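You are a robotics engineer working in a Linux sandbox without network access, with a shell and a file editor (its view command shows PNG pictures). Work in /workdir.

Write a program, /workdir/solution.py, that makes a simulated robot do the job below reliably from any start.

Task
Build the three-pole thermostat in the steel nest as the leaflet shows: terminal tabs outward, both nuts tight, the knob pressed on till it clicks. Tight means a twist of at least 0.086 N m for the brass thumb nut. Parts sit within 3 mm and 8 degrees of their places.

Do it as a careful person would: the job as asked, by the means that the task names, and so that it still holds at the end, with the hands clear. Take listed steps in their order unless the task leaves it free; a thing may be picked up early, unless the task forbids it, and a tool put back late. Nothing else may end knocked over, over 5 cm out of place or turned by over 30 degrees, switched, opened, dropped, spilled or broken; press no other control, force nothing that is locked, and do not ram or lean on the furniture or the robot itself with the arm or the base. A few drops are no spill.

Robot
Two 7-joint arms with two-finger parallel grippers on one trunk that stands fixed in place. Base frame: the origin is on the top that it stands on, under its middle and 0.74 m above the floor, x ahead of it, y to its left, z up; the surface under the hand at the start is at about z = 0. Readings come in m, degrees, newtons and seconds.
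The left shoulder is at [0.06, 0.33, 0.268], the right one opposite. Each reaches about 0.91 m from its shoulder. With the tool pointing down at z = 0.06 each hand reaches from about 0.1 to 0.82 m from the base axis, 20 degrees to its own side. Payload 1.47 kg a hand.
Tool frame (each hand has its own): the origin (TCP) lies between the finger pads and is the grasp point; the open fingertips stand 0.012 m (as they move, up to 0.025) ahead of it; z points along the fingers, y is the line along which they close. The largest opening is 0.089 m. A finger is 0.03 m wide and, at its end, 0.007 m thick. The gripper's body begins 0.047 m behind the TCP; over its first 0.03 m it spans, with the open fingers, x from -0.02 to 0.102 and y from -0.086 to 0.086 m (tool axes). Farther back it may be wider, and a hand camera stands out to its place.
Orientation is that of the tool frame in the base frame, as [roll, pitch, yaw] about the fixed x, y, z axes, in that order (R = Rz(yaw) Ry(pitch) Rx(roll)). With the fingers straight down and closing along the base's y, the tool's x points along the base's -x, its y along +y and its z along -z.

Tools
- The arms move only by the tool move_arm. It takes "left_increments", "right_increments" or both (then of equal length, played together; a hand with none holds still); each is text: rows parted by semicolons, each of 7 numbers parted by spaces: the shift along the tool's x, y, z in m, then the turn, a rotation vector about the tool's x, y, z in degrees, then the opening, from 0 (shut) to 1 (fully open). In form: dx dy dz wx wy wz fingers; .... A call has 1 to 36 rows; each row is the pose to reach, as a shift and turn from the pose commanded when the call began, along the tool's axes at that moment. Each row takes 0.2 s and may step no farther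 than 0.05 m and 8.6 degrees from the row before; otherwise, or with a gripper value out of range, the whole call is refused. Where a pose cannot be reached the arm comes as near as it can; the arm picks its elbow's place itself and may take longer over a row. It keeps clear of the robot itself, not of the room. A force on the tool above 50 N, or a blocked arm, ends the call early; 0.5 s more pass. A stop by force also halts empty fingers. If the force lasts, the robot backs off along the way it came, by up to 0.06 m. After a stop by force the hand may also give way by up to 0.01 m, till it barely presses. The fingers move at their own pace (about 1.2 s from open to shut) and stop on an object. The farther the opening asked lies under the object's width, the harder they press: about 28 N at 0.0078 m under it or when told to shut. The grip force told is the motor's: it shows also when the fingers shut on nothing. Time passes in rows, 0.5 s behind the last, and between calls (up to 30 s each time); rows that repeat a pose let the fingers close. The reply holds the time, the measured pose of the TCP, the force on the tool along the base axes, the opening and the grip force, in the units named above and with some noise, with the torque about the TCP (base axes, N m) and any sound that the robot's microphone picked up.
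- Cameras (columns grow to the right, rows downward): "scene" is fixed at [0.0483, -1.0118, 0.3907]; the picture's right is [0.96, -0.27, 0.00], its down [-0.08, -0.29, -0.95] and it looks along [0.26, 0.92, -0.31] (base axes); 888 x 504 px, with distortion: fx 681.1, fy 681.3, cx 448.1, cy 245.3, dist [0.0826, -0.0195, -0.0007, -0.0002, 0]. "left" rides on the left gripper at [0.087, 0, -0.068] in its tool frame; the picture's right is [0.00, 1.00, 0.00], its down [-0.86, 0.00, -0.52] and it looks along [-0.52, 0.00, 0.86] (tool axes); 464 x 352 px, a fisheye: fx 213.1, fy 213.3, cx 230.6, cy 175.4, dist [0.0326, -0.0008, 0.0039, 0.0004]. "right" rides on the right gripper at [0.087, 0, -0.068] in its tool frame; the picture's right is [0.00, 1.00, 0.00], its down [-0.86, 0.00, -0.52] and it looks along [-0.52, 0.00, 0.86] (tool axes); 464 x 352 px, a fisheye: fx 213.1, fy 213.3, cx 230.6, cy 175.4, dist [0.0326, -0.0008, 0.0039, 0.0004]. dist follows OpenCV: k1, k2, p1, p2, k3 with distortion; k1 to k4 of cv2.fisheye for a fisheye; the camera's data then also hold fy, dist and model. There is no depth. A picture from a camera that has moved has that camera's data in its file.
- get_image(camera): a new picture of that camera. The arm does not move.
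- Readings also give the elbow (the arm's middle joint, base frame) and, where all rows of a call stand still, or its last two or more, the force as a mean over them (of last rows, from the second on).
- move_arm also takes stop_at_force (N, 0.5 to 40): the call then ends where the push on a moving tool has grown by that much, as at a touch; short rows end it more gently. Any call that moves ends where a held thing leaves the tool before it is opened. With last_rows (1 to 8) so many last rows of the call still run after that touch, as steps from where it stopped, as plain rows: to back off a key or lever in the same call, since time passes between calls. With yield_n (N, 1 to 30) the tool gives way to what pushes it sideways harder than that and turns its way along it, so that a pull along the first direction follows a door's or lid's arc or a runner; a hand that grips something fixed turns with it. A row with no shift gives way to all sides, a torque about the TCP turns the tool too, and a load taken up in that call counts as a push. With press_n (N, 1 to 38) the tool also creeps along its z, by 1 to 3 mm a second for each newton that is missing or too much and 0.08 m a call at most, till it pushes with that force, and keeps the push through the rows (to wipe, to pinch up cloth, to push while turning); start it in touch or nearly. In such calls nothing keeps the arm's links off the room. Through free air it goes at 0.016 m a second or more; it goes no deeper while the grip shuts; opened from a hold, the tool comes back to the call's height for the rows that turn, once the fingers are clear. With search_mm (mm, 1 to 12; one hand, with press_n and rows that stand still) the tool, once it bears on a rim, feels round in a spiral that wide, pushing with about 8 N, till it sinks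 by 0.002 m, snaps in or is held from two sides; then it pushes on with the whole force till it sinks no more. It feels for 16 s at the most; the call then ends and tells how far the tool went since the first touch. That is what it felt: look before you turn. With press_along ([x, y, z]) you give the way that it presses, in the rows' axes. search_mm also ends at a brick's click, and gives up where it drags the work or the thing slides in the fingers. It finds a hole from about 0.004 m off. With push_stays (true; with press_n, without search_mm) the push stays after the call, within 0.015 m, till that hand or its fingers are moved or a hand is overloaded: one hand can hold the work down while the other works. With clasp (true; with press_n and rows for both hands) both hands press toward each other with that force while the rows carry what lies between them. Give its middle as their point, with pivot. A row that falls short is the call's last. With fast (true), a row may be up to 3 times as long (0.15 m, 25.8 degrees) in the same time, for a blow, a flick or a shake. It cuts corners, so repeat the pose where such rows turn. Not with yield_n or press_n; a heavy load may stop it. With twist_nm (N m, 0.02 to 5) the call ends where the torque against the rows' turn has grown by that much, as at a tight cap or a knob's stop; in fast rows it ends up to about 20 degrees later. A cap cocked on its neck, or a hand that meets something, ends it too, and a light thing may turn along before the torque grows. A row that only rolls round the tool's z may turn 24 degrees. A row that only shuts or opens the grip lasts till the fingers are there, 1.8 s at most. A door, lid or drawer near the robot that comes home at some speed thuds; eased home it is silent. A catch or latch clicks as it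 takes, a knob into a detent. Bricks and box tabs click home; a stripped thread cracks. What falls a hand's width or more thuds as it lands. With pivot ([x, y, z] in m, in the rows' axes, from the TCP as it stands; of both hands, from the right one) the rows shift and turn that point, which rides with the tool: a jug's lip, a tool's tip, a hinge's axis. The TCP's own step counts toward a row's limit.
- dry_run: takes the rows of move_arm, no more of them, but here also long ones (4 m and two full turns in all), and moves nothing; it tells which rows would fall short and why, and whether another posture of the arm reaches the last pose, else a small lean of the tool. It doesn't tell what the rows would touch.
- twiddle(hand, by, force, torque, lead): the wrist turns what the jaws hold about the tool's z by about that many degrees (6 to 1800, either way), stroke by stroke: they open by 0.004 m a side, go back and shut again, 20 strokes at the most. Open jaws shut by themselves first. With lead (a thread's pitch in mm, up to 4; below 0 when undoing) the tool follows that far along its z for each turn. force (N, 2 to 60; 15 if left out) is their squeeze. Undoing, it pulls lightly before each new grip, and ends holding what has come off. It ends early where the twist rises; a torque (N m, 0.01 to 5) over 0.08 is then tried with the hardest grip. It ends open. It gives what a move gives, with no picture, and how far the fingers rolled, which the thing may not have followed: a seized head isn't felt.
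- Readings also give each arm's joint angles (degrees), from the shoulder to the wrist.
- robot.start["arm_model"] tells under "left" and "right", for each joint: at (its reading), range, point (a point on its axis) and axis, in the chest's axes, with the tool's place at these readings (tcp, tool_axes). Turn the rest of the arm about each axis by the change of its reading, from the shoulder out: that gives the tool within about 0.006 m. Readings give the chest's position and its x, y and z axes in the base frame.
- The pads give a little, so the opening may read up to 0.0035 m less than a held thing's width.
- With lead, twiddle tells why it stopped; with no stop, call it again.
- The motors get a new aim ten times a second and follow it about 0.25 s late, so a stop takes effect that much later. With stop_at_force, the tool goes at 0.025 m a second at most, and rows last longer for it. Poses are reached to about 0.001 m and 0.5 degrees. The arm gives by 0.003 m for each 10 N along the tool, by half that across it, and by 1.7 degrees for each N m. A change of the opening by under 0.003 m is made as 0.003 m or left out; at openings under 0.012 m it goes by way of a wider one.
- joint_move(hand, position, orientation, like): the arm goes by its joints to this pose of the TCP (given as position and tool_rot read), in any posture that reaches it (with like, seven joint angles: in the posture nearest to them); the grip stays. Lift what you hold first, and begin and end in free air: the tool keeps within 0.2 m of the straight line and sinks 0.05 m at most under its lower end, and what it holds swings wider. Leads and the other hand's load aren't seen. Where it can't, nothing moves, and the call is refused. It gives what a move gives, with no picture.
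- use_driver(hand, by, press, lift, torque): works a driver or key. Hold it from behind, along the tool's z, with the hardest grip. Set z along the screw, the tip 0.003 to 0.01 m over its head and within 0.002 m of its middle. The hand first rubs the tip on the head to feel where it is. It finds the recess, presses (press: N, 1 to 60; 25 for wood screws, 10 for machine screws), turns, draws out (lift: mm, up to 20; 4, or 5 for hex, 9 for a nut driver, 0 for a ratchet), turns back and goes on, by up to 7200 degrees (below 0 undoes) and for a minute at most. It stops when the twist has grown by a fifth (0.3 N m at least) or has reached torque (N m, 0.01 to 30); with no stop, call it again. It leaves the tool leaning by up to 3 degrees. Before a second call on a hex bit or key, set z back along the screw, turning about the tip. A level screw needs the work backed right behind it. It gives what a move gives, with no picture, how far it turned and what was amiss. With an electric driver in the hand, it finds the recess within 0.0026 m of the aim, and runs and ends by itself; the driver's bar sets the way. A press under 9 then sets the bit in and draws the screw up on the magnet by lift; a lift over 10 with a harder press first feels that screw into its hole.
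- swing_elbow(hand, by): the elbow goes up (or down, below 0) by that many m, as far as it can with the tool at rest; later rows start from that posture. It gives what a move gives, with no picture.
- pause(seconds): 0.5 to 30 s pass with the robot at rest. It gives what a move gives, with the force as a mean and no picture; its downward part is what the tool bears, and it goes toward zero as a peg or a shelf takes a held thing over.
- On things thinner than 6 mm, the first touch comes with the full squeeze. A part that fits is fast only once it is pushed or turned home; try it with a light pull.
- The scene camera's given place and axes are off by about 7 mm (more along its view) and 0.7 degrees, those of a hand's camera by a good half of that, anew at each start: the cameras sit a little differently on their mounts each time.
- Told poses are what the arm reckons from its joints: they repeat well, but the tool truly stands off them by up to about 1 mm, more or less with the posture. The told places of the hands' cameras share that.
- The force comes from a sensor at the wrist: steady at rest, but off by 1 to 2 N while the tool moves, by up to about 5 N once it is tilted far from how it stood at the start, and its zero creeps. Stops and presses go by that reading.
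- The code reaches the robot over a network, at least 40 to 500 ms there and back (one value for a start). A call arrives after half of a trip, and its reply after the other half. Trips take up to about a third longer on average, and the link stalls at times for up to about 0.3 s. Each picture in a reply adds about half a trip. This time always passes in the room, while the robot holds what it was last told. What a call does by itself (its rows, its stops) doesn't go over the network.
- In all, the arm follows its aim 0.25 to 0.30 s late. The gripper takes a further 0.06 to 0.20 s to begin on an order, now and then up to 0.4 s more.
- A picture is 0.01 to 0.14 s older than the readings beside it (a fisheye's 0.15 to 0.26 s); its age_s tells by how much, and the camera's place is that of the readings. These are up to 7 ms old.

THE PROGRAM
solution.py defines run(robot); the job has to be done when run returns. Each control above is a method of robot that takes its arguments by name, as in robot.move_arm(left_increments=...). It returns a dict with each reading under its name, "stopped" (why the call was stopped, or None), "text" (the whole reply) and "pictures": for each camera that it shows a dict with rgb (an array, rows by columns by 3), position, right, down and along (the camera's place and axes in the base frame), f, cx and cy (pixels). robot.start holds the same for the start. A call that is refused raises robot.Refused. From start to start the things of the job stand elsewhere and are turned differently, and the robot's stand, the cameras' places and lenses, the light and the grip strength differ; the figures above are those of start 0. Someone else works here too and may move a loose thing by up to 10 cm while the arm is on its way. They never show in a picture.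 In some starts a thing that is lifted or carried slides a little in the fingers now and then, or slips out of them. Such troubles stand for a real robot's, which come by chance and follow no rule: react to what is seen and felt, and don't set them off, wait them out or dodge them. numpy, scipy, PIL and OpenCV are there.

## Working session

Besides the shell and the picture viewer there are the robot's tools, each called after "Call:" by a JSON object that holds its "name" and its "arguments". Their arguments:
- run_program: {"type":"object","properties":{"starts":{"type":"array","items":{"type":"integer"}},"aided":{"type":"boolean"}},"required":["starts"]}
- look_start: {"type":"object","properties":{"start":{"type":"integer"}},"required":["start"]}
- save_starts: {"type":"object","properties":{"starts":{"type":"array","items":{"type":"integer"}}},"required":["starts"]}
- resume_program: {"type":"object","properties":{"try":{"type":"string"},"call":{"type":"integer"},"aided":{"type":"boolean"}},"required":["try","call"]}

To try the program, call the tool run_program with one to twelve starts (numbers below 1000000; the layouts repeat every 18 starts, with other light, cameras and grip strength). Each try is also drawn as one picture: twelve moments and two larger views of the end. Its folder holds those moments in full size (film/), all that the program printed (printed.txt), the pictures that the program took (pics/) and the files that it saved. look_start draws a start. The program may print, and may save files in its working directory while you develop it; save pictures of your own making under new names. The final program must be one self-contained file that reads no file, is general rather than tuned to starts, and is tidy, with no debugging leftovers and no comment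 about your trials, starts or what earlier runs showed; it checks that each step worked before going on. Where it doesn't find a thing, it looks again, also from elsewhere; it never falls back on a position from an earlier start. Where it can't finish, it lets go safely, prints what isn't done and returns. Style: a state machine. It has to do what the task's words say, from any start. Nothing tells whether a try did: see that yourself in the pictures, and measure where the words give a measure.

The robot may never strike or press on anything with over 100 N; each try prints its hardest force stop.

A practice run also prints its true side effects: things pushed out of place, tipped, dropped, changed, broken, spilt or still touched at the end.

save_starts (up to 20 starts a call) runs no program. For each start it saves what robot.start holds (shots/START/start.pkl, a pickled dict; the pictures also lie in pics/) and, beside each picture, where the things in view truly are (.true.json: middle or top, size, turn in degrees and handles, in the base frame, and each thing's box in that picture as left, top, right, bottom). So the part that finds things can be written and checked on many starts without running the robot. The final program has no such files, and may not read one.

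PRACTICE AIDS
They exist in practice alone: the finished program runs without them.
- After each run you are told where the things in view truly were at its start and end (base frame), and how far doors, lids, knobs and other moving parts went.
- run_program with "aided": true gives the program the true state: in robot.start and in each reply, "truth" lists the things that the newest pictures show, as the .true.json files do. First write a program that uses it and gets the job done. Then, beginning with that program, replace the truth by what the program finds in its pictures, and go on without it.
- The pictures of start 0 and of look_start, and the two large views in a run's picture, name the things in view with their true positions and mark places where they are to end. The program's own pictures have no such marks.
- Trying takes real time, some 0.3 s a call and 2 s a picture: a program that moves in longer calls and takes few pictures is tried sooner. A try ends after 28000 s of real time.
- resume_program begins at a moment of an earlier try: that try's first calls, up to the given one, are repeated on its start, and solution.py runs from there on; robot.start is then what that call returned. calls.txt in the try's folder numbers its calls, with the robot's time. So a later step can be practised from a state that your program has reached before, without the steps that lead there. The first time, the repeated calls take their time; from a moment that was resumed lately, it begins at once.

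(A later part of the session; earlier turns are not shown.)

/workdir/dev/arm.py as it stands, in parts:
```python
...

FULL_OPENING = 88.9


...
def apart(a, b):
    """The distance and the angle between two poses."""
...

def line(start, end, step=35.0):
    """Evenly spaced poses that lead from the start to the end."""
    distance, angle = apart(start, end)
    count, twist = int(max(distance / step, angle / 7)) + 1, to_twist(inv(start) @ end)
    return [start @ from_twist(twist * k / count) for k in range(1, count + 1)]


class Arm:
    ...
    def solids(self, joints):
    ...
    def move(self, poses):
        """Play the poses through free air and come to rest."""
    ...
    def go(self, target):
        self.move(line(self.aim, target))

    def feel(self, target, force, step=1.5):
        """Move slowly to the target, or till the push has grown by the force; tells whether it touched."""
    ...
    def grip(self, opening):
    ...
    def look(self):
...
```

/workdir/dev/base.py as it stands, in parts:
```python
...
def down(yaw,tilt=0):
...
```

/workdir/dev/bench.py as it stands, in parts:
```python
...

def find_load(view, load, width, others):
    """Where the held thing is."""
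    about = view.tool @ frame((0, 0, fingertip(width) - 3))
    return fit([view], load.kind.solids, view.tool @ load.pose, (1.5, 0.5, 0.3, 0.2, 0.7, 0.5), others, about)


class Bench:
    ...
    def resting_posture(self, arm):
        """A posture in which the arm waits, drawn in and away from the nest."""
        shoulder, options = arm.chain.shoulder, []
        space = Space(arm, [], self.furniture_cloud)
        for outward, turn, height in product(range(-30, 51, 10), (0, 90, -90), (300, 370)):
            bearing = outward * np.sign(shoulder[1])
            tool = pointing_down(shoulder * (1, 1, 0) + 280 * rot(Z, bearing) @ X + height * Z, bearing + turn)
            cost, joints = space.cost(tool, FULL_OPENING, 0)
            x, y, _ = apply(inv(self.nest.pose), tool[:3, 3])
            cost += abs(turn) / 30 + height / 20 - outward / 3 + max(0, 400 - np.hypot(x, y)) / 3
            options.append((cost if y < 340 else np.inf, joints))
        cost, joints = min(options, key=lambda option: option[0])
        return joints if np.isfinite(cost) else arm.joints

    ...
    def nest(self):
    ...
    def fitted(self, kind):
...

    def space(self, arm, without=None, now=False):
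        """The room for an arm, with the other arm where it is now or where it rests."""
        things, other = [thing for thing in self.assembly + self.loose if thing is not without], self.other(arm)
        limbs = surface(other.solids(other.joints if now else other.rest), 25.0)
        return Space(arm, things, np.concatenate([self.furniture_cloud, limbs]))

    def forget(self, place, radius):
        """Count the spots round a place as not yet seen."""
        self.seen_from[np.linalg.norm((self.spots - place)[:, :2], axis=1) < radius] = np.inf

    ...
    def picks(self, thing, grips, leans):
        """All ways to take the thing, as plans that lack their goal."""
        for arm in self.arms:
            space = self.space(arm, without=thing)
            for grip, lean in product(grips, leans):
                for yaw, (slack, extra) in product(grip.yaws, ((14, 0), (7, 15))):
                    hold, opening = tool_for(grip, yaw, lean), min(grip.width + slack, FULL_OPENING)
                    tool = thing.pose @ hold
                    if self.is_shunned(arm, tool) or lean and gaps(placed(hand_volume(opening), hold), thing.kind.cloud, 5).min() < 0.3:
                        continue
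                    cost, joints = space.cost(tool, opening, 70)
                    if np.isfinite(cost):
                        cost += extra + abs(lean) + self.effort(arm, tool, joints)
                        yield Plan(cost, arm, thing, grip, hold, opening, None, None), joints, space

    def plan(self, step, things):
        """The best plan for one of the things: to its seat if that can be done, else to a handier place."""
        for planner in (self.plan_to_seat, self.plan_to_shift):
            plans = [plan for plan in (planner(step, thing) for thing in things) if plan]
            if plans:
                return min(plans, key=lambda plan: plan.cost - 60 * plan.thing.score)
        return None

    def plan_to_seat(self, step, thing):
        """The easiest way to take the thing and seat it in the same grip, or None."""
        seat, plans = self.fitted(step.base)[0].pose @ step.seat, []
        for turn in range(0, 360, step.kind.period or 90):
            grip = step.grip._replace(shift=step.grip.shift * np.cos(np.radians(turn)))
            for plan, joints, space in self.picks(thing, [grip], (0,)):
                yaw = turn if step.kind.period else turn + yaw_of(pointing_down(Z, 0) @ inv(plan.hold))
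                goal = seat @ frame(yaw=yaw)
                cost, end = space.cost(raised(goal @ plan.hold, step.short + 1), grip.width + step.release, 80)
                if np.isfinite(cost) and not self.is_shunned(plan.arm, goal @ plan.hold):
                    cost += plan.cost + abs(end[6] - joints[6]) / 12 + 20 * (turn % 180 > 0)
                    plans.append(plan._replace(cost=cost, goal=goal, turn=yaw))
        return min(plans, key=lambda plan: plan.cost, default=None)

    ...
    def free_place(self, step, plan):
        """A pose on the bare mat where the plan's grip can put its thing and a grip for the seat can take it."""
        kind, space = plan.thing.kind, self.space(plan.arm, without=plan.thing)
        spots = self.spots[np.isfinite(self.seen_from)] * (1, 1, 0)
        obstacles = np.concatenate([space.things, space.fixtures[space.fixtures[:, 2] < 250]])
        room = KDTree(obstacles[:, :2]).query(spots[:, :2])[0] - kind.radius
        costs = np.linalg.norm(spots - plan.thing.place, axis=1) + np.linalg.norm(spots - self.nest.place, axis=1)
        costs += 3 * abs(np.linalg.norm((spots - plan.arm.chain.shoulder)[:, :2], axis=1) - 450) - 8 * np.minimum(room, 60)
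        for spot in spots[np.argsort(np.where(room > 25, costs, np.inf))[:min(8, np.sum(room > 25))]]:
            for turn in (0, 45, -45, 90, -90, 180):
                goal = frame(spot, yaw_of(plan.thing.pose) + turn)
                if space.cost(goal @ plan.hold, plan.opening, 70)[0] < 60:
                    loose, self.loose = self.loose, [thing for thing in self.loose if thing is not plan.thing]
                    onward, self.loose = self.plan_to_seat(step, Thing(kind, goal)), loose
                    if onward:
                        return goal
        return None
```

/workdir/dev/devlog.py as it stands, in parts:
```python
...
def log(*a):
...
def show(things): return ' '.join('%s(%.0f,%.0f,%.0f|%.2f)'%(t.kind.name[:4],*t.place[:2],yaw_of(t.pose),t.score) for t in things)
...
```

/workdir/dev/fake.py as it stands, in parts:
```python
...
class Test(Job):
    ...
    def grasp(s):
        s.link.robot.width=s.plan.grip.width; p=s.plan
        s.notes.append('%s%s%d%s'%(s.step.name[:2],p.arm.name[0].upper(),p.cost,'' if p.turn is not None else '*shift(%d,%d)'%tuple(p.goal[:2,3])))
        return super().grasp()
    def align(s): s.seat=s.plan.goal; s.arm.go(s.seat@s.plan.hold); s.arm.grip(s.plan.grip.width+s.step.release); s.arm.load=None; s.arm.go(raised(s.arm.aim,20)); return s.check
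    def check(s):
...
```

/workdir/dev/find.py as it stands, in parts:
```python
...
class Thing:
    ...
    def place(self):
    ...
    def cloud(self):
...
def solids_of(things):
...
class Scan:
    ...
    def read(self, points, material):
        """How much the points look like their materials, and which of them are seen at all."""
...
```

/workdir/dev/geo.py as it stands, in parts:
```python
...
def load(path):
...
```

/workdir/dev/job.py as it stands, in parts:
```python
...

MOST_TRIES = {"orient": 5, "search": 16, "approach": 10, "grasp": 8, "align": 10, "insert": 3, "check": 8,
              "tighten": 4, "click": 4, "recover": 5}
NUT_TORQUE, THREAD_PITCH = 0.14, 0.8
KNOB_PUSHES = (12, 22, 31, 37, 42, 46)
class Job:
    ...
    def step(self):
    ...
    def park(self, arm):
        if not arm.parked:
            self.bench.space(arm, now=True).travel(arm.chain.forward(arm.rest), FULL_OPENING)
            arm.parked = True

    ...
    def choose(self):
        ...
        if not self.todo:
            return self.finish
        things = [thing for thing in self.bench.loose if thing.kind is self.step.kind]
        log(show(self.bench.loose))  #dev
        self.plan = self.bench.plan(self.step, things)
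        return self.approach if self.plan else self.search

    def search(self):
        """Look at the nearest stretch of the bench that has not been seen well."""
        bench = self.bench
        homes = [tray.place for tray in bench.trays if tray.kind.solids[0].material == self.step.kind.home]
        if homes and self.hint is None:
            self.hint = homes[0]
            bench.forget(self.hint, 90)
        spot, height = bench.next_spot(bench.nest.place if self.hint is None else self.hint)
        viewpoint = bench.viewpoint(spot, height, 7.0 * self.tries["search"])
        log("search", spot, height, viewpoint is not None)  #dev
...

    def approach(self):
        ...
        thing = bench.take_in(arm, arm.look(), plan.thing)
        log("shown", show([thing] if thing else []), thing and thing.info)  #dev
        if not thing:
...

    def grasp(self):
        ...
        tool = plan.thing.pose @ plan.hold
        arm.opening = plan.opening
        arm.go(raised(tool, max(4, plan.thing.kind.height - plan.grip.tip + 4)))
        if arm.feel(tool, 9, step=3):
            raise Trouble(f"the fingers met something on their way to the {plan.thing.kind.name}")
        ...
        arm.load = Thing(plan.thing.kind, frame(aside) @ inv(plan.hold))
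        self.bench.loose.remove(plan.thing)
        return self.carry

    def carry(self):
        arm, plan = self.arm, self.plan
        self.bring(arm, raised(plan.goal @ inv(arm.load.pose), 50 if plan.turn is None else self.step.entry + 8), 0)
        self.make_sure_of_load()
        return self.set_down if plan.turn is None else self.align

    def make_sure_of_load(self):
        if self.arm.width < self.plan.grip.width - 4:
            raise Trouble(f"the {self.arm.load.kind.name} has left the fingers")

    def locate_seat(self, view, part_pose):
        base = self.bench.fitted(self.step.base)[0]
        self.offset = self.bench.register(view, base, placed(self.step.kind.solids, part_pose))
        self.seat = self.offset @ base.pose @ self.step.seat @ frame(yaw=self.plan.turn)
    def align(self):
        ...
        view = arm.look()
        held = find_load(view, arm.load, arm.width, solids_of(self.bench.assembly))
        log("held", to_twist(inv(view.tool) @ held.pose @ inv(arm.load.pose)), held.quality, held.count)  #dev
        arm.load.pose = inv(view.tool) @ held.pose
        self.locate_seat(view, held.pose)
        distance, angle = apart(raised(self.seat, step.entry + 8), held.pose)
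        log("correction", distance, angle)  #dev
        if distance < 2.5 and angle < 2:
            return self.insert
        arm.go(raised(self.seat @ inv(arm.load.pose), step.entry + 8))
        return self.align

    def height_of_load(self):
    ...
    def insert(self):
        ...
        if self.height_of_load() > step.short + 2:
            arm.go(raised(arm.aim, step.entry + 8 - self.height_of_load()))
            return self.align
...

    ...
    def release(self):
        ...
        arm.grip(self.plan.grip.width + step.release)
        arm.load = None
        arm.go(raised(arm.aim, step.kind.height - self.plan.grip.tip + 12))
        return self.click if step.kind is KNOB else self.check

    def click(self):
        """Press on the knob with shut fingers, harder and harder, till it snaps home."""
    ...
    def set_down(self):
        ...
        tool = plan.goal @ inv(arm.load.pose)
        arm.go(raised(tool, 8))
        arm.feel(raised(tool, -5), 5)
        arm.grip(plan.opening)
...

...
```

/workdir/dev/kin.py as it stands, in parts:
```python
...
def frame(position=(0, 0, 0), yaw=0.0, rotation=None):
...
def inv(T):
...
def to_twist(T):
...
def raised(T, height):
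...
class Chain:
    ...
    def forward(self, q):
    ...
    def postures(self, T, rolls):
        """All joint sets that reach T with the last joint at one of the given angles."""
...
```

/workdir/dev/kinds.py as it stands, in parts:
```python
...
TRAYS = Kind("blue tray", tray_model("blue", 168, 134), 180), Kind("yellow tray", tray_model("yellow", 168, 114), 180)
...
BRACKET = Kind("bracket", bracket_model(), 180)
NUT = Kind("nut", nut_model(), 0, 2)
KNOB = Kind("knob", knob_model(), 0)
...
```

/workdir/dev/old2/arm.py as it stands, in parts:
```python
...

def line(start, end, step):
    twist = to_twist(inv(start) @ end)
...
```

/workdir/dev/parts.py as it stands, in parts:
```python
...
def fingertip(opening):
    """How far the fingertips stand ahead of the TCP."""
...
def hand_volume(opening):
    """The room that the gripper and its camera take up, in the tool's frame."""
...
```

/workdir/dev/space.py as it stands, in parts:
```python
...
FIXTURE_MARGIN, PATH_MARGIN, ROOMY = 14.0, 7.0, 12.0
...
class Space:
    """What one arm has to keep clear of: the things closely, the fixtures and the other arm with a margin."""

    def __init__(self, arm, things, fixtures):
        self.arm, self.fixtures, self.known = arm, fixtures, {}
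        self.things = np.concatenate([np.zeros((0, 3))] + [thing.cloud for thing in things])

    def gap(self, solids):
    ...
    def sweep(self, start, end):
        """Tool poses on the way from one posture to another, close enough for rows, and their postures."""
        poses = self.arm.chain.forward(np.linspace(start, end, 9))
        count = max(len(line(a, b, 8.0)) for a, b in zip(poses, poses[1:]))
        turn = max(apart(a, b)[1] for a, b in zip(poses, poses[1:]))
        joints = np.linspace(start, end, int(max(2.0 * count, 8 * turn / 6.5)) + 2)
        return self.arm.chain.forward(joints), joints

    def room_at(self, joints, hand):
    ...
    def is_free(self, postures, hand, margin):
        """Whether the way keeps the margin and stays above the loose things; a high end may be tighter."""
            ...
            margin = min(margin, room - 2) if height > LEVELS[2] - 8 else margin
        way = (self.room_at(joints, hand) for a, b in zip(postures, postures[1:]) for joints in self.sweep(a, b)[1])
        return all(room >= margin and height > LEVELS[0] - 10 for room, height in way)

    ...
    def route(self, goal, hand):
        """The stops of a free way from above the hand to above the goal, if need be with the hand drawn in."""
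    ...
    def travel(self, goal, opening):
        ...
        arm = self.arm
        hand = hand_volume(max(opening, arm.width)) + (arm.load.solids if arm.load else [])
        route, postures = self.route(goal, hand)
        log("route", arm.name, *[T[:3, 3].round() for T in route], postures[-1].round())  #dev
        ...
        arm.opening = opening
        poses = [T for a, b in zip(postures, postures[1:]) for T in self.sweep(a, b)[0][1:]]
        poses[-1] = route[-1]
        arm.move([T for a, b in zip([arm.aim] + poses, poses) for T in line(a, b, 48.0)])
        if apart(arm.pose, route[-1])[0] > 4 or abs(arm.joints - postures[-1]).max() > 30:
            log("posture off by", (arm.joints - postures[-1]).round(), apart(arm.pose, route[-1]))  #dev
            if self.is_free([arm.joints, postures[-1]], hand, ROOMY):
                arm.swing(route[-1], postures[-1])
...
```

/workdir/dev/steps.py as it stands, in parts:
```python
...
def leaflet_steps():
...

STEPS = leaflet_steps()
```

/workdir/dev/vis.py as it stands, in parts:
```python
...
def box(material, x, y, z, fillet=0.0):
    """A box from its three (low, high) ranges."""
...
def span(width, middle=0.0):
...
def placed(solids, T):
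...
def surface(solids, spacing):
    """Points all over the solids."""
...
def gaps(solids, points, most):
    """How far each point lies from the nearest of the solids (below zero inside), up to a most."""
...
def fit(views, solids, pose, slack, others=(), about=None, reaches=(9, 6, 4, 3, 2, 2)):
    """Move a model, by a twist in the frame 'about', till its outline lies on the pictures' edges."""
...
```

```bash
cd /workdir/dev; mkdir -p ../old && cp -r /workdir/dev ../old/v017 && python - <<'E'
import re
def sub(f,a,b,n=1):
    s=open(f).read(); assert s.count(a)>=1,(f,a); open(f,'w').write(s.replace(a,b) if n==0 else s.replace(a,b,n))
# space
sub('space.py','''        self.things = np.concatenate([np.zeros((0, 3))] + [thing.cloud for thing in things])
''','''        overhang = things[things[:, 2] > 50][::2]
        self.things = np.concatenate([things] + [overhang - depth * Z for depth in (15, 30, 45)])
''')
sub('space.py','''    """What one arm has to keep clear of: the things closely, the fixtures and the other arm with a margin."""''',
'''    """The points that one arm has to keep clear of: those of the things closely, and nowhere beneath them;
    those of the fixtures and the other arm with a margin."""''')
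sub('space.py','''        """Tool poses on the way from one posture to another, close enough for rows, and their postures."""
        poses = self.arm.chain.forward(np.linspace(start, end, 9))
        count = max(len(line(a, b, 8.0)) for a, b in zip(poses, poses[1:]))
        turn = max(apart(a, b)[1] for a, b in zip(poses, poses[1:]))
        joints = np.linspace(start, end, int(max(2.0 * count, 8 * turn / 6.5)) + 2)
        return self.arm.chain.forward(joints), joints
''','''        """Closely spaced postures on the way from one to another."""
        poses = self.arm.chain.forward(np.linspace(start, end, 9))
        distance, angle = 8 * np.max([apart(a, b) for a, b in zip(poses, poses[1:])], axis=0)
        return np.linspace(start, end, int(max(distance / CARRYING_STEP, angle / 6.5)) + 2)
''')
sub('space.py','self.sweep(a, b)[1])','self.sweep(a, b))')
sub('space.py','''        hand = hand_volume(max(opening, arm.width)) + (arm.load.solids if arm.load else [])
''','''        hand = hand_volume(arm.width) + (arm.load.solids if arm.load else hand_volume(opening)[:FINGER_SOLIDS])
''')
sub('space.py','''        poses = [T for a, b in zip(postures, postures[1:]) for T in self.sweep(a, b)[0][1:]]
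        poses[-1] = route[-1]
        arm.move([T for a, b in zip([arm.aim] + poses, poses) for T in line(a, b, 48.0)])
''','''        way = np.concatenate([self.sweep(a, b)[1:] for a, b in zip(postures, postures[1:])])
        poses = [*arm.chain.forward(way)[:-1:1 if arm.load else 2], route[-1]]
        arm.move([T for a, b in zip([arm.aim] + poses, poses) for T in line(a, b, 48.0)])
''')
sub('space.py','hand_volume(opening)[:FINGER_SOLIDS]','hand_volume(opening)')
sub('arm.py','FULL_OPENING = 88.9','FULL_OPENING = 88.9\nFREE_STEP, CARRYING_STEP = 35.0, 16.0')
sub('arm.py','def line(start, end, step=35.0):','def line(start, end, step):')
sub('arm.py','self.move(line(self.aim, target))','self.move(line(self.aim, target, CARRYING_STEP if self.load else FREE_STEP))')
sub('space.py','if self.is_free([arm.joints, postures[-1]], hand, ROOMY):','if self.is_free([arm.joints, postures[-1]], hand, ROOMY):')
# bench
sub('bench.py','''def find_load(view, load, width, others):
    """Where the held thing is."""
    about = view.tool @ frame((0, 0, fingertip(width) - 3))
    return fit([view], load.kind.solids, view.tool @ load.pose, (1.5, 0.5, 0.3, 0.2, 0.7, 0.5), others, about)
''','''def find_load(view, load, width, others, lifted):
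    """Where the held thing is. While it stands its height is known; once lifted it may have slid down."""
    about = view.tool @ frame((0, 0, fingertip(width) - 3))
    slack, slides = ((0.3, 0.3, 2, 0.2, 0.7, 0.5), (0, 4, 8)) if lifted else ((1.5, 0.5, 0.3, 0.2, 0.7, 0.5), (0,))
    fits = [fit([view], load.kind.solids, raised(view.tool @ load.pose, -slide), slack, others, about, (6, 4, 3, 2, 2))
            for slide in slides]
    return max(fits, key=lambda found: found.quality)
''')
sub('bench.py','space = Space(arm, [], self.furniture_cloud)','space = Space(arm, np.zeros((0, 3)), self.furniture_cloud)')
sub('bench.py','''    def space(self, arm, without=None, now=False):
        """The room for an arm, with the other arm where it is now or where it rests."""
        things, other = [thing for thing in self.assembly + self.loose if thing is not without], self.other(arm)
        limbs = surface(other.solids(other.joints if now else other.rest), 25.0)
        return Space(arm, things, np.concatenate([self.furniture_cloud, limbs]))
''','''    def space(self, arm, without=None, travelling=False):
        """The room for an arm to work in while the other rests, or to travel in now, clear above the assembly."""
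        clouds, other = [thing.cloud for thing in self.assembly + self.loose if thing is not without], self.other(arm)
        if travelling:
            top = max(thing.cloud[:, 2].max() for thing in self.assembly)
            clouds.append(surface(placed([box("unknown", span(110), span(110), (0, top))], self.nest.pose), 9.0))
        limbs = surface(other.solids(other.joints if travelling else other.rest), 25.0)
        return Space(arm, np.concatenate(clouds), np.concatenate([self.furniture_cloud, limbs]))

    def seat(self, step):
        """Where the step's part is to sit, also if what takes it is still to come."""
        bases = self.fitted(step.base)
        return (bases[0].pose if bases else self.seat(step_for(step.base))) @ step.seat

    def from_nest(self, places):
        return np.linalg.norm((places - self.nest.place)[..., :2], axis=-1)
''')
sub('bench.py','seat, plans = self.fitted(step.base)[0].pose @ step.seat, []','seat, plans = self.seat(step), []')
sub('bench.py','''        costs = np.linalg.norm(spots - plan.thing.place, axis=1) + np.linalg.norm(spots - self.nest.place, axis=1)
''','''        room[self.from_nest(spots) < 110 + kind.radius] = 0
        costs = np.linalg.norm(spots - plan.thing.place, axis=1) + self.from_nest(spots)
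''')
sub('steps.py','STEPS = leaflet_steps()','''STEPS = leaflet_steps()


def step_for(kind):
    return next(step for step in STEPS if step.kind is kind)''')
# job
sub('job.py','now=True','travelling=True',0)
sub('job.py','''        things = [thing for thing in self.bench.loose if thing.kind is self.step.kind]
        log(show(self.bench.loose))  #dev
        self.plan = self.bench.plan(self.step, things)
        return self.approach if self.plan else self.search
''','''        bench = self.bench
        log(show(bench.loose))  #dev
        crowding = [thing for thing in bench.loose if thing.kind in (BRACKET, NUT, KNOB) and bench.from_nest(thing.place) < 85]
        due = [thing for thing in bench.loose if thing.kind is self.step.kind]
        self.plan = bench.plan(self.step, crowding) or bench.plan(self.step, due)
        return self.approach if self.plan else self.search
''')
sub('bench.py','''        for planner in (self.plan_to_seat, self.plan_to_shift):
            plans = [plan for plan in (planner(step, thing) for thing in things) if plan]
            if plans:
''','''        for planner in (self.plan_to_seat, self.plan_to_shift):
            plans = [planner(step if thing.kind is step.kind else step_for(thing.kind), thing) for thing in things
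                     if thing.kind is step.kind or planner == self.plan_to_shift]
            plans = [plan for plan in plans if plan]
            if plans:
''')
sub('job.py','thing and thing.info','thing and getattr(thing, "info", None)')
sub('job.py','''        arm.opening = plan.opening
        arm.go(raised(tool, max(''','''        arm.opening = plan.opening
        arm.go(raised(tool, max(0, (arm.aim - tool)[2, 3])))
        arm.go(raised(tool, max(''')
sub('job.py','''        self.bench.loose.remove(plan.thing)
        return self.carry
''','''        self.bench.take_away(plan.thing)
        self.locate_load(arm.look(), lifted=False)
        return self.carry

    def locate_load(self, view, lifted=True):
        arm = self.arm
        held = find_load(view, arm.load, arm.width, solids_of(self.bench.assembly + self.bench.loose), lifted)
        log("held", to_twist(inv(view.tool) @ held.pose @ inv(arm.load.pose)), held.quality, held.count)  #dev
        if held.quality > 0.35:
            arm.load.pose = inv(view.tool) @ held.pose
''')
sub('job.py','''        held = find_load(view, arm.load, arm.width, solids_of(self.bench.assembly))
        log("held", to_twist(inv(view.tool) @ held.pose @ inv(arm.load.pose)), held.quality, held.count)  #dev
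        arm.load.pose = inv(view.tool) @ held.pose
        self.locate_seat(view, held.pose)
        distance, angle = apart(raised(self.seat, step.entry + 8), held.pose)
        log("correction", distance, angle)  #dev
        if distance < 2.5 and angle < 2:
            return self.insert
        arm.go(raised(self.seat @ inv(arm.load.pose), step.entry + 8))
        return self.align
''','''        self.make_sure_of_load()
        self.locate_load(view)
        self.locate_seat(view, view.tool @ arm.load.pose)
        error = to_twist(inv(self.seat) @ view.tool @ arm.load.pose)
        log("correction", error)  #dev
        if np.linalg.norm(error[:2]) < 2.5 and np.linalg.norm(error[3:]) < 2:
            return self.insert
        arm.go(raised(self.seat @ inv(arm.load.pose), step.entry + HOVER))
        return self.align
''')
sub('job.py','self.step.entry + 8), 0)','self.step.entry + HOVER), 0)')
sub('job.py','step.entry + 8 - self.height_of_load()','step.entry + HOVER - self.height_of_load()')
sub('job.py','NUT_TORQUE, THREAD_PITCH','HOVER = 12.0\nNUT_TORQUE, THREAD_PITCH')
sub('job.py','''        arm.go(raised(tool, 8))
        arm.feel(raised(tool, -5), 5)''','''        arm.go(raised(tool, HOVER + 3))
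        arm.feel(raised(tool, -5), 5)''')
sub('job.py','''            arm.load = None
            arm.grip(max(arm.width + 4, self.plan.opening))
        arm.go(raised(arm.aim, max(10, 130 - arm.aim[2, 3])))
''','''            arm.load = None
            arm.grip(arm.width + 5)
        arm.go(raised(arm.aim, max(10, 150 - arm.aim[2, 3])))
        arm.grip(FULL_OPENING)
''')
sub('job.py','"insert": 3','"insert": 5')
sub('bench.py','''    def forget(self, place, radius):''','''    def take_away(self, taken):
        """Strike a thing off the list, and whatever else was thought to lie in its place."""
        self.loose = [thing for thing in self.loose if thing.kind in TRAYS or gaps(taken.solids, thing.cloud, 5).min() > 0]

    def forget(self, place, radius):''')
sub('fake.py','''        return super().grasp()''','''        return super().grasp()
    def locate_load(s,*a,**k): pass''')
E
(python fake.py 0 1 2 3 4 5 6 7 8 > /tmp/f1.txt 2>&1 &  python fake.py 9 10 11 12 13 14 15 16 17 > /tmp/f2.txt 2>&1; wait); cat /tmp/f1.txt /tmp/f2.txt
```

```text
The thermostat is built.
0 t499 cpu47 sw16 swR30 teR41 teR37 teR41 teL26 teL42 teR35 brR18 brR31 brR26 yoL26 caR10 brR17 nuR16 nuL23 knL17
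The thermostat is built.
1 t483 cpu70 sw25 swL13 teR43 teR32 teR54 teR33 teR49 teR61 brR16 brR31 brR35 yoR15 caL12 brL28 nuL13 nuL38*shift(211,-84) nuL11 knL15
The thermostat is built.
2 t479 cpu47 sw24 swR39*shift(495,-177) swR34 teR28 teR46 teR28 teR40 teR46 teR37 brR16 brR26 brR37 yoL30 caL9 brR17 nuR8 nuR55 knR11
The thermostat is built.
3 t540 cpu83 sw17 swR56*shift(433,-189) swR7 teR47 teR30 teR42 teR27 teR44 teR25 brR17 brR29 brR29 yoR18 caR21 brR19 nuR9 nuL48*shift(153,-108) nuL11 knR37*shift(234,91) knR4
The thermostat is built.
4 t536 cpu57 sw16 swL7 teL38 teL28 teL39 teL27 teL37 teL27 brL14 brL25 brL25 yoR7 caR19 brL23 nuL61*shift(260,-79) nuL13 nuR49*shift(501,-398) nuR8 knR0
approach: no free way for the left hand
approach: no free way for the left hand
The thermostat is built.
5 t556 cpu58 sw9 swL31*shift(135,-133) swL15 teL29 teL39 teL29 teL39 teL26 teL38 brL32 brR27 brR30 yoR26 caR8 brR41*shift(455,-137) brR14 nuR7 nuR25*shift(455,-97) nuR8 knR1
The thermostat is built.
6 t498 cpu53 sw20 swR22 teR33 teR36 teR33 teR35 teR32 teR36 brR13 brR40 brR26 yoR8 caR23 brR101*shift(498,-308) brR11 nuR10 nuR70 knL25
The thermostat is built.
7 t494 cpu46 sw22 swR34 teR44 teR30 teR65 teR30 teR55 teR27 brR16 brR28 brR35 yoL10 caL27 brL26 nuR10 nuR70 knR6
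The thermostat is built.
8 t484 cpu43 sw17 swR42 teR30 teR41 teR32 teR45 teR36 teR48 brR24 brR40 brR39 yoR19 caR13 brL12 nuR12 nuR73 knR6
The thermostat is built.
9 t534 cpu50 sw15 swL35*shift(498,357) swL7 teR49 teR35 teR51 teR44 teR55 teR47 brR22 brL28 brL28 yoL9 caL27 brL17 nuR7 nuL34 knL2
The thermostat is built.
10 t533 cpu45 sw17 swL83 teR32 teR42 teR36 teR52 teR39 teR52 brR25 brR43 brL30 yoL10 caL23 brR73 nuR8 nuR16 knL12
The thermostat is built.
11 t553 cpu65 sw22 swR32 teR29 teR40 teR30 teR40 teR28 teR37 brR18 brR32 brR36 yoL13 caR6 brR16 nuR14 nuR75*shift(449,-98) nuR8 knL5
The thermostat is built.
12 t481 cpu56 sw16 swR8 teR32 teR39 teR30 teR40 teR41 teR39 brR27 brR43 brR43 yoR15 caR8 brL38 nuL23 nuL38*shift(205,-91) nuL8 knL13
The thermostat is built.
13 t491 cpu31 sw11 swL9 teR46 teR37 teR47 teR44 teR51 teR46 brR25 brR40 brL29 yoL21 caL20 brR16 nuR7 nuR42 knR3
The thermostat is built.
14 t531 cpu39 sw22 swR30*shift(115,114) swR15 teR50 teR28 teR46 teR31 teR55 teR34 brR16 brR31 brR41 yoR69 caL28 brL13 nuL20 nuL30 knR4
The thermostat is built.
15 t512 cpu30 sw20 swR34 teR38 teR32 teR38 teR30 teR37 teR35 brR17 brR28 brR33 yoR18 caL49 brR10 nuR9 nuR8 knR57
The thermostat is built.
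16 t491 cpu35 sw17 swL25 teL44 teL35 teL41 teL33 teL47 teR34 brR13 brR25 brR28 yoR17 caR20 brL37 nuL19 nuR13 knR2
The thermostat is built.
17 t459 cpu48 sw14 swL34 teL28 teL49 teL41 teL55 teL27 teR35 brR14 brR31 brR35 yoR12 caR12 brL34 nuL13 nuL16 knL0
```

```bash
cd /workdir/dev; python build.py; (while true; do free -m | awk 'NR==2{print $3}'; sleep 20; done > /tmp/mem.txt 2>&1 &)
```

```text
(no output)
```

Call:
{"name": "run_program", "arguments": {"starts": [1,2,3,5,6,7,8,9], "aided": true}}

```text
start 1: the program ran to its end; ended at 1184 s after 378 calls; force stops 0; side effects: none; picture: runs/018_start1/film.png
truly, at the start (base frame, m): ceramic switch body middle [0.42, 0.32, 0.036], turned 54.0 degrees; brass terminal middle [0.183, 0.194, 0.013], turned -78.0 degrees; brass terminal middle [0.195, 0.151, 0.013], turned -73.0 degrees; brass terminal middle [0.207, 0.108, 0.013], turned -68.0 degrees; brass terminal middle [0.227, 0.206, 0.013], turned -78.0 degrees; brass terminal middle [0.239, 0.163, 0.013], turned -73.0 degrees; brass terminal middle [0.251, 0.121, 0.013], turned -68.0 degrees; contact bridge middle [0.384, 0.157, 0.02], turned -75.0 degrees; contact bridge middle [0.394, 0.114, 0.02], turned -79.0 degrees; contact bridge middle [0.403, 0.071, 0.02], turned -83.0 degrees; pusher yoke middle [0.387, -0.336, 0.005], turned -133.0 degrees; sensor capsule middle [0.159, -0.082, 0.008], turned -39.0 degrees; spindle bracket middle [0.38, -0.23, 0.016], turned 155.0 degrees; brass thumb nut middle [0.264, -0.116, 0.005], turned 66.0 degrees; brass thumb nut middle [0.182, -0.259, 0.005], turned 15.0 degrees; dial knob middle [0.353, -0.135, 0.01], turned -6.0 degrees
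truly, at the end (base frame, m): ceramic switch body middle [0.33, -0.05, 0.048], turned 90.0 degrees; brass terminal middle [0.306, -0.051, 0.029], turned -90.0 degrees; brass terminal middle [0.306, -0.032, 0.029], turned -89.0 degrees; brass terminal middle [0.306, -0.07, 0.029], turned -90.0 degrees; brass terminal middle [0.354, -0.031, 0.029], turned 90.0 degrees; contact bridge middle [0.33, -0.032, 0.035], turned -89.0 degrees; contact bridge middle [0.33, -0.051, 0.036], turned -90.0 degrees; contact bridge middle [0.33, -0.07, 0.035], turned -90.0 degrees; pusher yoke middle [0.33, -0.051, 0.055], turned -90.0 degrees; sensor capsule middle [0.333, -0.051, 0.064], turned -91.0 degrees; spindle bracket middle [0.33, -0.051, 0.084], turned 90.0 degrees; brass thumb nut middle [0.33, -0.085, 0.081], turned 132.0 degrees; brass thumb nut middle [0.33, -0.015, 0.081], turned 48.0 degrees; dial knob middle [0.33, -0.051, 0.097], turned -6.0 degrees
carry: stopped in row 8 (right hand): the held thing left the tool; the commanded pose is now the measured one
approach: the left hand does not get there
The thermostat is built.

start 2: the program ran to its end; ended at 1099 s after 360 calls; force stops 0; side effects: none; picture: runs/018_start2/film.png
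truly, at the start (base frame, m): ceramic switch body middle [0.266, 0.337, 0.036], turned 144.0 degrees; brass terminal middle [0.225, 0.053, 0.013], turned -89.0 degrees; brass terminal middle [0.229, 0.008, 0.013], turned -84.0 degrees; brass terminal middle [0.234, -0.036, 0.013], turned -79.0 degrees; brass terminal middle [0.271, 0.057, 0.013], turned -89.0 degrees; brass terminal middle [0.275, 0.013, 0.013], turned -84.0 degrees; brass terminal middle [0.279, -0.032, 0.013], turned -79.0 degrees; contact bridge middle [0.481, 0.132, 0.02], turned -74.0 degrees; contact bridge middle [0.491, 0.09, 0.02], turned -78.0 degrees; contact bridge middle [0.501, 0.047, 0.02], turned -82.0 degrees; pusher yoke middle [0.286, -0.297, 0.005], turned -143.0 degrees; sensor capsule middle [0.227, -0.144, 0.008], turned -88.0 degrees; spindle bracket middle [0.487, -0.315, 0.016], turned -40.0 degrees; brass thumb nut middle [0.436, -0.108, 0.005], turned 42.0 degrees; brass thumb nut middle [0.336, -0.18, 0.005], turned -59.0 degrees; dial knob middle [0.346, -0.414, 0.01], turned -52.0 degrees
truly, at the end (base frame, m): ceramic switch body middle [0.38, -0.1, 0.048], turned 90.0 degrees; brass terminal middle [0.404, -0.1, 0.029], turned 90.0 degrees; brass terminal middle [0.357, -0.081, 0.029], turned -91.0 degrees; brass terminal middle [0.404, -0.081, 0.029], turned 90.0 degrees; brass terminal middle [0.356, -0.099, 0.029], turned -90.0 degrees; brass terminal middle [0.404, -0.119, 0.029], turned 90.0 degrees; brass terminal middle [0.356, -0.119, 0.029], turned -91.0 degrees; contact bridge middle [0.38, -0.099, 0.036], turned -90.0 degrees; contact bridge middle [0.381, -0.081, 0.035], turned -91.0 degrees; contact bridge middle [0.38, -0.119, 0.035], turned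 -91.0 degrees; pusher yoke middle [0.381, -0.1, 0.055], turned -91.0 degrees; sensor capsule middle [0.382, -0.101, 0.064], turned -90.0 degrees; spindle bracket middle [0.381, -0.1, 0.084], turned -90.0 degrees; brass thumb nut middle [0.38, -0.135, 0.081], turned 49.0 degrees; brass thumb nut middle [0.38, -0.065, 0.081], turned -53.0 degrees; dial knob middle [0.381, -0.1, 0.097], turned -7.0 degrees
The thermostat is built.

start 3: the program ran to its end; ended at 971 s after 359 calls; force stops 0; side effects: none; picture: runs/018_start3/film.png
truly, at the start (base frame, m): ceramic switch body middle [0.839, -0.09, 0.036], turned 129.0 degrees; brass terminal middle [0.643, 0.054, 0.013], turned 166.0 degrees; brass terminal middle [0.6, 0.061, 0.013], turned 171.0 degrees; brass terminal middle [0.556, 0.069, 0.013], turned 176.0 degrees; brass terminal middle [0.635, 0.008, 0.013], turned 166.0 degrees; brass terminal middle [0.592, 0.016, 0.013], turned 171.0 degrees; brass terminal middle [0.548, 0.024, 0.013], turned 176.0 degrees; contact bridge middle [0.598, -0.128, 0.02], turned -147.0 degrees; contact bridge middle [0.56, -0.15, 0.02], turned -151.0 degrees; contact bridge middle [0.522, -0.172, 0.02], turned -155.0 degrees; pusher yoke middle [0.323, 0.164, 0.005], turned -68.0 degrees; sensor capsule middle [0.262, -0.113, 0.008], turned 92.0 degrees; spindle bracket middle [0.245, 0.0, 0.016], turned 6.0 degrees; brass thumb nut middle [0.135, 0.068, 0.005], turned 117.0 degrees; brass thumb nut middle [0.078, -0.217, 0.005], turned -53.0 degrees; dial knob middle [0.158, 0.237, 0.01], turned -149.0 degrees
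truly, at the end (base frame, m): ceramic switch body middle [0.4, -0.03, 0.048], turned -180.0 degrees; brass terminal middle [0.4, -0.006, 0.029], turned -180.0 degrees; brass terminal middle [0.381, -0.054, 0.029], turned 0.0 degrees; brass terminal middle [0.419, -0.053, 0.029], turned 0.0 degrees; brass terminal middle [0.419, -0.006, 0.029], turned -180.0 degrees; brass terminal middle [0.401, -0.053, 0.029], turned 0.0 degrees; brass terminal middle [0.381, -0.006, 0.029], turned -180.0 degrees; contact bridge middle [0.4, -0.029, 0.036], turned -179.0 degrees; contact bridge middle [0.381, -0.029, 0.035], turned -179.0 degrees; contact bridge middle [0.419, -0.03, 0.035], turned -180.0 degrees; pusher yoke middle [0.401, -0.029, 0.055], turned 0.0 degrees; sensor capsule middle [0.401, -0.031, 0.064], turned 180.0 degrees; spindle bracket middle [0.4, -0.03, 0.084], turned 0.0 degrees; brass thumb nut middle [0.365, -0.03, 0.081], turned -171.0 degrees; brass thumb nut middle [0.078, -0.217, 0.005], turned -53.0 degrees; dial knob middle [0.158, 0.237, 0.01], turned -149.0 degrees
carry: stopped in row 10 (right hand): the held thing left the tool; the commanded pose is now the measured one
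approach: the left hand does not get there
approach: the left hand does not get there
approach: no free way for the left hand
approach: no free way for the left hand
approach: joint_move was refused: it found no way there; nothing moved
approach: joint_move was refused: it found no way there; nothing moved
Not done: nut 2, knob

start 5: the program ran to its end; ended at 1250 s after 462 calls; force stops 0; side effects: tp nut1 is still touched; picture: runs/018_start5/film.png
truly, at the start (base frame, m): ceramic switch body middle [0.157, -0.187, 0.036], turned 30.0 degrees; brass terminal middle [0.267, -0.093, 0.013], turned 1.0 degrees; brass terminal middle [0.311, -0.089, 0.013], turned 6.0 degrees; brass terminal middle [0.356, -0.085, 0.013], turned 11.0 degrees; brass terminal middle [0.263, -0.047, 0.013], turned 1.0 degrees; brass terminal middle [0.307, -0.043, 0.013], turned 6.0 degrees; brass terminal middle [0.351, -0.039, 0.013], turned 11.0 degrees; contact bridge middle [0.249, 0.144, 0.02], turned 30.0 degrees; contact bridge middle [0.288, 0.165, 0.02], turned 26.0 degrees; contact bridge middle [0.327, 0.185, 0.02], turned 22.0 degrees; pusher yoke middle [0.455, 0.124, 0.005], turned 65.0 degrees; sensor capsule middle [0.54, -0.114, 0.008], turned -56.0 degrees; spindle bracket middle [0.79, 0.02, 0.016], turned 52.0 degrees; brass thumb nut middle [0.79, -0.087, 0.005], turned -128.0 degrees; brass thumb nut middle [0.599, 0.034, 0.005], turned -89.0 degrees; dial knob middle [0.697, -0.135, 0.01], turned -13.0 degrees
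truly, at the end (base frame, m): ceramic switch body middle [0.5, 0.03, 0.048], turned 0.0 degrees; brass terminal middle [0.482, 0.006, 0.029], turned 0.0 degrees; brass terminal middle [0.52, 0.054, 0.029], turned -180.0 degrees; brass terminal middle [0.501, 0.007, 0.029], turned 0.0 degrees; brass terminal middle [0.52, 0.006, 0.029], turned 0.0 degrees; contact bridge middle [0.52, 0.03, 0.035], turned 1.0 degrees; contact bridge middle [0.482, 0.03, 0.035], turned 0.0 degrees; contact bridge middle [0.501, 0.03, 0.036], turned 0.0 degrees; pusher yoke middle [0.5, 0.03, 0.055], turned 0.0 degrees; sensor capsule middle [0.5, 0.033, 0.064], turned 1.0 degrees; spindle bracket middle [0.501, 0.03, 0.084], turned 0.0 degrees; brass thumb nut middle [0.535, 0.03, 0.081], turned 87.0 degrees; brass thumb nut middle [0.536, 0.031, 0.101], turned 112.0 degrees; dial knob middle [0.697, -0.135, 0.01], turned -13.0 degrees; terminal tray middle [0.309, -0.066, 0.007], turned 5.0 degrees; leaflet middle [0.618, 0.298, 0.133], turned 1.0 degrees
approach: joint_move was refused: it found no way there; nothing moved
approach: joint_move was refused: it found no way there; nothing moved
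tighten: the nut does not come tight
insert: the nut has left the fingers
tighten: the nut does not come tight
carry: the nut has left the fingers
Not done: nut 1, nut 2, knob

start 6: the program ran to its end; ended at 1205 s after 394 calls; force stops 0; side effects: none; picture: runs/018_start6/film.png
truly, at the start (base frame, m): ceramic switch body middle [0.474, -0.125, 0.036], turned 63.0 degrees; brass terminal middle [0.227, 0.11, 0.013], turned -131.0 degrees; brass terminal middle [0.2, 0.075, 0.013], turned -126.0 degrees; brass terminal middle [0.174, 0.039, 0.013], turned -121.0 degrees; brass terminal middle [0.264, 0.083, 0.013], turned -131.0 degrees; brass terminal middle [0.237, 0.047, 0.013], turned -126.0 degrees; brass terminal middle [0.21, 0.012, 0.013], turned -121.0 degrees; contact bridge middle [0.4, 0.075, 0.02], turned -65.0 degrees; contact bridge middle [0.416, 0.034, 0.02], turned -69.0 degrees; contact bridge middle [0.432, -0.007, 0.02], turned -73.0 degrees; pusher yoke middle [0.527, -0.571, 0.005], turned 1.0 degrees; sensor capsule middle [0.503, -0.392, 0.008], turned -79.0 degrees; spindle bracket middle [0.173, -0.442, 0.016], turned 24.0 degrees; brass thumb nut middle [0.396, -0.264, 0.005], turned -45.0 degrees; brass thumb nut middle [0.293, -0.371, 0.005], turned -34.0 degrees; dial knob middle [0.34, -0.311, 0.01], turned 10.0 degrees
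truly, at the end (base frame, m): ceramic switch body middle [0.38, -0.15, 0.048], turned 90.0 degrees; brass terminal middle [0.404, -0.169, 0.029], turned 91.0 degrees; brass terminal middle [0.356, -0.169, 0.029], turned -90.0 degrees; brass terminal middle [0.356, -0.131, 0.029], turned -90.0 degrees; brass terminal middle [0.404, -0.15, 0.029], turned 90.0 degrees; brass terminal middle [0.356, -0.15, 0.029], turned -90.0 degrees; contact bridge middle [0.38, -0.131, 0.035], turned -90.0 degrees; contact bridge middle [0.38, -0.169, 0.035], turned -90.0 degrees; contact bridge middle [0.38, -0.15, 0.036], turned -90.0 degrees; pusher yoke middle [0.38, -0.15, 0.055], turned 90.0 degrees; sensor capsule middle [0.383, -0.15, 0.064], turned -89.0 degrees; spindle bracket middle [0.381, -0.15, 0.084], turned 90.0 degrees; brass thumb nut middle [0.38, -0.185, 0.081], turned -3.0 degrees; brass thumb nut middle [0.38, -0.115, 0.081], turned 83.0 degrees; dial knob middle [0.381, -0.15, 0.097], turned 7.0 degrees
carry: joint_move was refused: it found no way there; nothing moved
carry: joint_move was refused: it found no way there; nothing moved
carry: joint_move was refused: it found no way there; nothing moved
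The thermostat is built.

start 7: the program ran to its end; ended at 1039 s after 357 calls; force stops 0; side effects: none; picture: runs/018_start7/film.png
truly, at the start (base frame, m): ceramic switch body middle [0.269, 0.3, 0.036], turned -129.0 degrees; brass terminal middle [0.209, 0.113, 0.013], turned -94.0 degrees; brass terminal middle [0.209, 0.069, 0.013], turned -89.0 degrees; brass terminal middle [0.209, 0.024, 0.013], turned -84.0 degrees; brass terminal middle [0.255, 0.114, 0.013], turned -94.0 degrees; brass terminal middle [0.255, 0.069, 0.013], turned -89.0 degrees; brass terminal middle [0.255, 0.025, 0.013], turned -84.0 degrees; contact bridge middle [0.435, 0.144, 0.02], turned -112.0 degrees; contact bridge middle [0.416, 0.104, 0.02], turned -116.0 degrees; contact bridge middle [0.397, 0.064, 0.02], turned -120.0 degrees; pusher yoke middle [0.198, -0.129, 0.005], turned 25.0 degrees; sensor capsule middle [0.446, -0.113, 0.008], turned -22.0 degrees; spindle bracket middle [0.292, -0.257, 0.016], turned 87.0 degrees; brass thumb nut middle [0.305, -0.416, 0.005], turned 156.0 degrees; brass thumb nut middle [0.447, -0.429, 0.005], turned -69.0 degrees; dial knob middle [0.386, -0.277, 0.01], turned -109.0 degrees
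truly, at the end (base frame, m): ceramic switch body middle [0.33, -0.1, 0.048], turned -90.0 degrees; brass terminal middle [0.354, -0.082, 0.029], turned 89.0 degrees; brass terminal middle [0.354, -0.1, 0.029], turned 90.0 degrees; brass terminal middle [0.354, -0.119, 0.029], turned 91.0 degrees; brass terminal middle [0.306, -0.119, 0.029], turned -90.0 degrees; contact bridge middle [0.33, -0.081, 0.035], turned -91.0 degrees; pusher yoke middle [0.33, -0.101, 0.055], turned 90.0 degrees; sensor capsule middle [0.332, -0.101, 0.064], turned -90.0 degrees; spindle bracket middle [0.331, -0.101, 0.084], turned 90.0 degrees; brass thumb nut middle [0.33, -0.135, 0.081], turned 24.0 degrees; dial knob middle [0.331, -0.101, 0.097], turned -109.0 degrees
The thermostat is built.

start 8: the program ran to its end; ended at 1147 s after 387 calls; force stops 0; side effects: none; picture: runs/018_start8/film.png
truly, at the start (base frame, m): ceramic switch body middle [0.251, 0.313, 0.036], turned 69.0 degrees; brass terminal middle [0.223, 0.186, 0.013], turned -94.0 degrees; brass terminal middle [0.223, 0.142, 0.013], turned -89.0 degrees; brass terminal middle [0.223, 0.098, 0.013], turned -84.0 degrees; brass terminal middle [0.269, 0.186, 0.013], turned -94.0 degrees; brass terminal middle [0.269, 0.142, 0.013], turned -89.0 degrees; brass terminal middle [0.269, 0.098, 0.013], turned -84.0 degrees; contact bridge middle [0.465, 0.111, 0.02], turned -97.0 degrees; contact bridge middle [0.457, 0.068, 0.02], turned -101.0 degrees; contact bridge middle [0.449, 0.025, 0.02], turned -105.0 degrees; pusher yoke middle [0.193, -0.062, 0.005], turned -11.0 degrees; sensor capsule middle [0.44, -0.123, 0.008], turned 165.0 degrees; spindle bracket middle [0.078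, -0.126, 0.016], turned -127.0 degrees; brass thumb nut middle [0.381, -0.47, 0.005], turned -69.0 degrees; brass thumb nut middle [0.281, -0.355, 0.005], turned -170.0 degrees; dial knob middle [0.386, -0.304, 0.01], turned -157.0 degrees
truly, at the end (base frame, m): ceramic switch body middle [0.33, -0.1, 0.048], turned 90.0 degrees; brass terminal middle [0.354, -0.119, 0.029], turned 90.0 degrees; brass terminal middle [0.306, -0.101, 0.029], turned -90.0 degrees; brass terminal middle [0.354, -0.082, 0.029], turned 90.0 degrees; brass terminal middle [0.306, -0.12, 0.029], turned -90.0 degrees; brass terminal middle [0.306, -0.081, 0.029], turned -92.0 degrees; contact bridge middle [0.33, -0.082, 0.035], turned -89.0 degrees; contact bridge middle [0.33, -0.119, 0.035], turned -90.0 degrees; contact bridge middle [0.33, -0.101, 0.036], turned -90.0 degrees; pusher yoke middle [0.33, -0.101, 0.055], turned -89.0 degrees; sensor capsule middle [0.333, -0.1, 0.064], turned -89.0 degrees; spindle bracket middle [0.329, -0.1, 0.084], turned -90.0 degrees; brass thumb nut middle [0.33, -0.135, 0.081], turned 67.0 degrees; brass thumb nut middle [0.33, -0.065, 0.081], turned -63.0 degrees; dial knob middle [0.386, -0.304, 0.01], turned -157.0 degrees
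tighten: the nut does not come tight
carry: the nut has left the fingers
search: joint_move was refused: it found no way there; nothing moved
Not done: nut 2, knob

start 9: the program ran to its end; ended at 375 s after 173 calls; force stops 0; side effects: none; picture: runs/018_start9/film.png
truly, at the start (base frame, m): ceramic switch body middle [0.327, 0.418, 0.036], turned -55.0 degrees; brass terminal middle [0.261, 0.274, 0.013], turned -101.0 degrees; brass terminal middle [0.255, 0.23, 0.013], turned -96.0 degrees; brass terminal middle [0.25, 0.186, 0.013], turned -91.0 degrees; brass terminal middle [0.306, 0.268, 0.013], turned -101.0 degrees; brass terminal middle [0.301, 0.224, 0.013], turned -96.0 degrees; brass terminal middle [0.295, 0.18, 0.013], turned -91.0 degrees; contact bridge middle [0.582, 0.242, 0.02], turned -95.0 degrees; contact bridge middle [0.576, 0.199, 0.02], turned -99.0 degrees; contact bridge middle [0.57, 0.155, 0.02], turned -103.0 degrees; pusher yoke middle [0.258, 0.014, 0.005], turned 126.0 degrees; sensor capsule middle [0.35, -0.15, 0.008], turned -137.0 degrees; spindle bracket middle [0.521, -0.143, 0.016], turned 34.0 degrees; brass thumb nut middle [0.254, -0.341, 0.005], turned -17.0 degrees; brass thumb nut middle [0.442, -0.271, 0.005], turned 130.0 degrees; dial knob middle [0.377, 0.092, 0.01], turned 179.0 degrees
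truly, at the end (base frame, m): ceramic switch body middle [0.38, 0.0, 0.048], turned -90.0 degrees; brass terminal middle [0.261, 0.274, 0.013], turned -101.0 degrees; brass terminal middle [0.355, -0.018, 0.029], turned -91.0 degrees; brass terminal middle [0.328, 0.253, 0.011], turned -6.0 degrees; brass terminal middle [0.404, 0.019, 0.029], turned 90.0 degrees; contact bridge middle [0.582, 0.242, 0.02], turned -95.0 degrees; contact bridge middle [0.576, 0.199, 0.02], turned -99.0 degrees; contact bridge middle [0.57, 0.155, 0.02], turned -103.0 degrees; pusher yoke middle [0.258, 0.014, 0.005], turned 126.0 degrees; sensor capsule middle [0.35, -0.15, 0.008], turned -137.0 degrees; spindle bracket middle [0.521, -0.143, 0.016], turned 34.0 degrees; brass thumb nut middle [0.254, -0.341, 0.005], turned -17.0 degrees; brass thumb nut middle [0.442, -0.271, 0.005], turned 130.0 degrees; dial knob middle [0.377, 0.092, 0.01], turned 179.0 degrees; terminal tray middle [0.278, 0.227, 0.007], turned -97.0 degrees; bridge tray middle [0.576, 0.199, 0.007], turned -98.0 degrees
carry: stopped in row 5 (right hand): the held thing left the tool; the commanded pose is now the measured one
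Not done: terminal 5, terminal 6, bridge 1, bridge 2, bridge 3, yoke, capsule, bracket, nut 1, nut 2, knob
```

```bash
sort -n /tmp/mem.txt | tail -1; cd /workdir/runs; for s in 1 3 9; do echo == $s; grep -B3 -A8 "left the tool'" 018_start$s/log.txt | cut -c1-200; done; echo; grep -B3 -A3 "left the tool;.*\]$" 018_start9/log.txt | cut -c1-200 | head -20
```

```text
1163
== 1
== 3
== 9

 150  323.5 held [-0.51  0.14 -0.03  0.    0.13 -0.01] 0.42 11
 150  323.5 == carry terminal 5
 150  323.5 route right [311. 268.  89.] [400.  -1. 137.] [ 46.   7.  -2. 124.   0.  49. 134.]
 151  325.4       ~ move_arm {} z 90.2 F [0.2, -0.1, 0.0] w 0.0 ['stopped in row 5 (right hand): the held thing left the tool; the commanded pose is now the measured one']
 151  325.4 TROUBLE stopped in row 5 (right hand): the held thing left the tool; the commanded pose is now the measured one
 151  325.4 == recover terminal 5
 155  330.8       picture 033_recover wall 404 cpu 58
```

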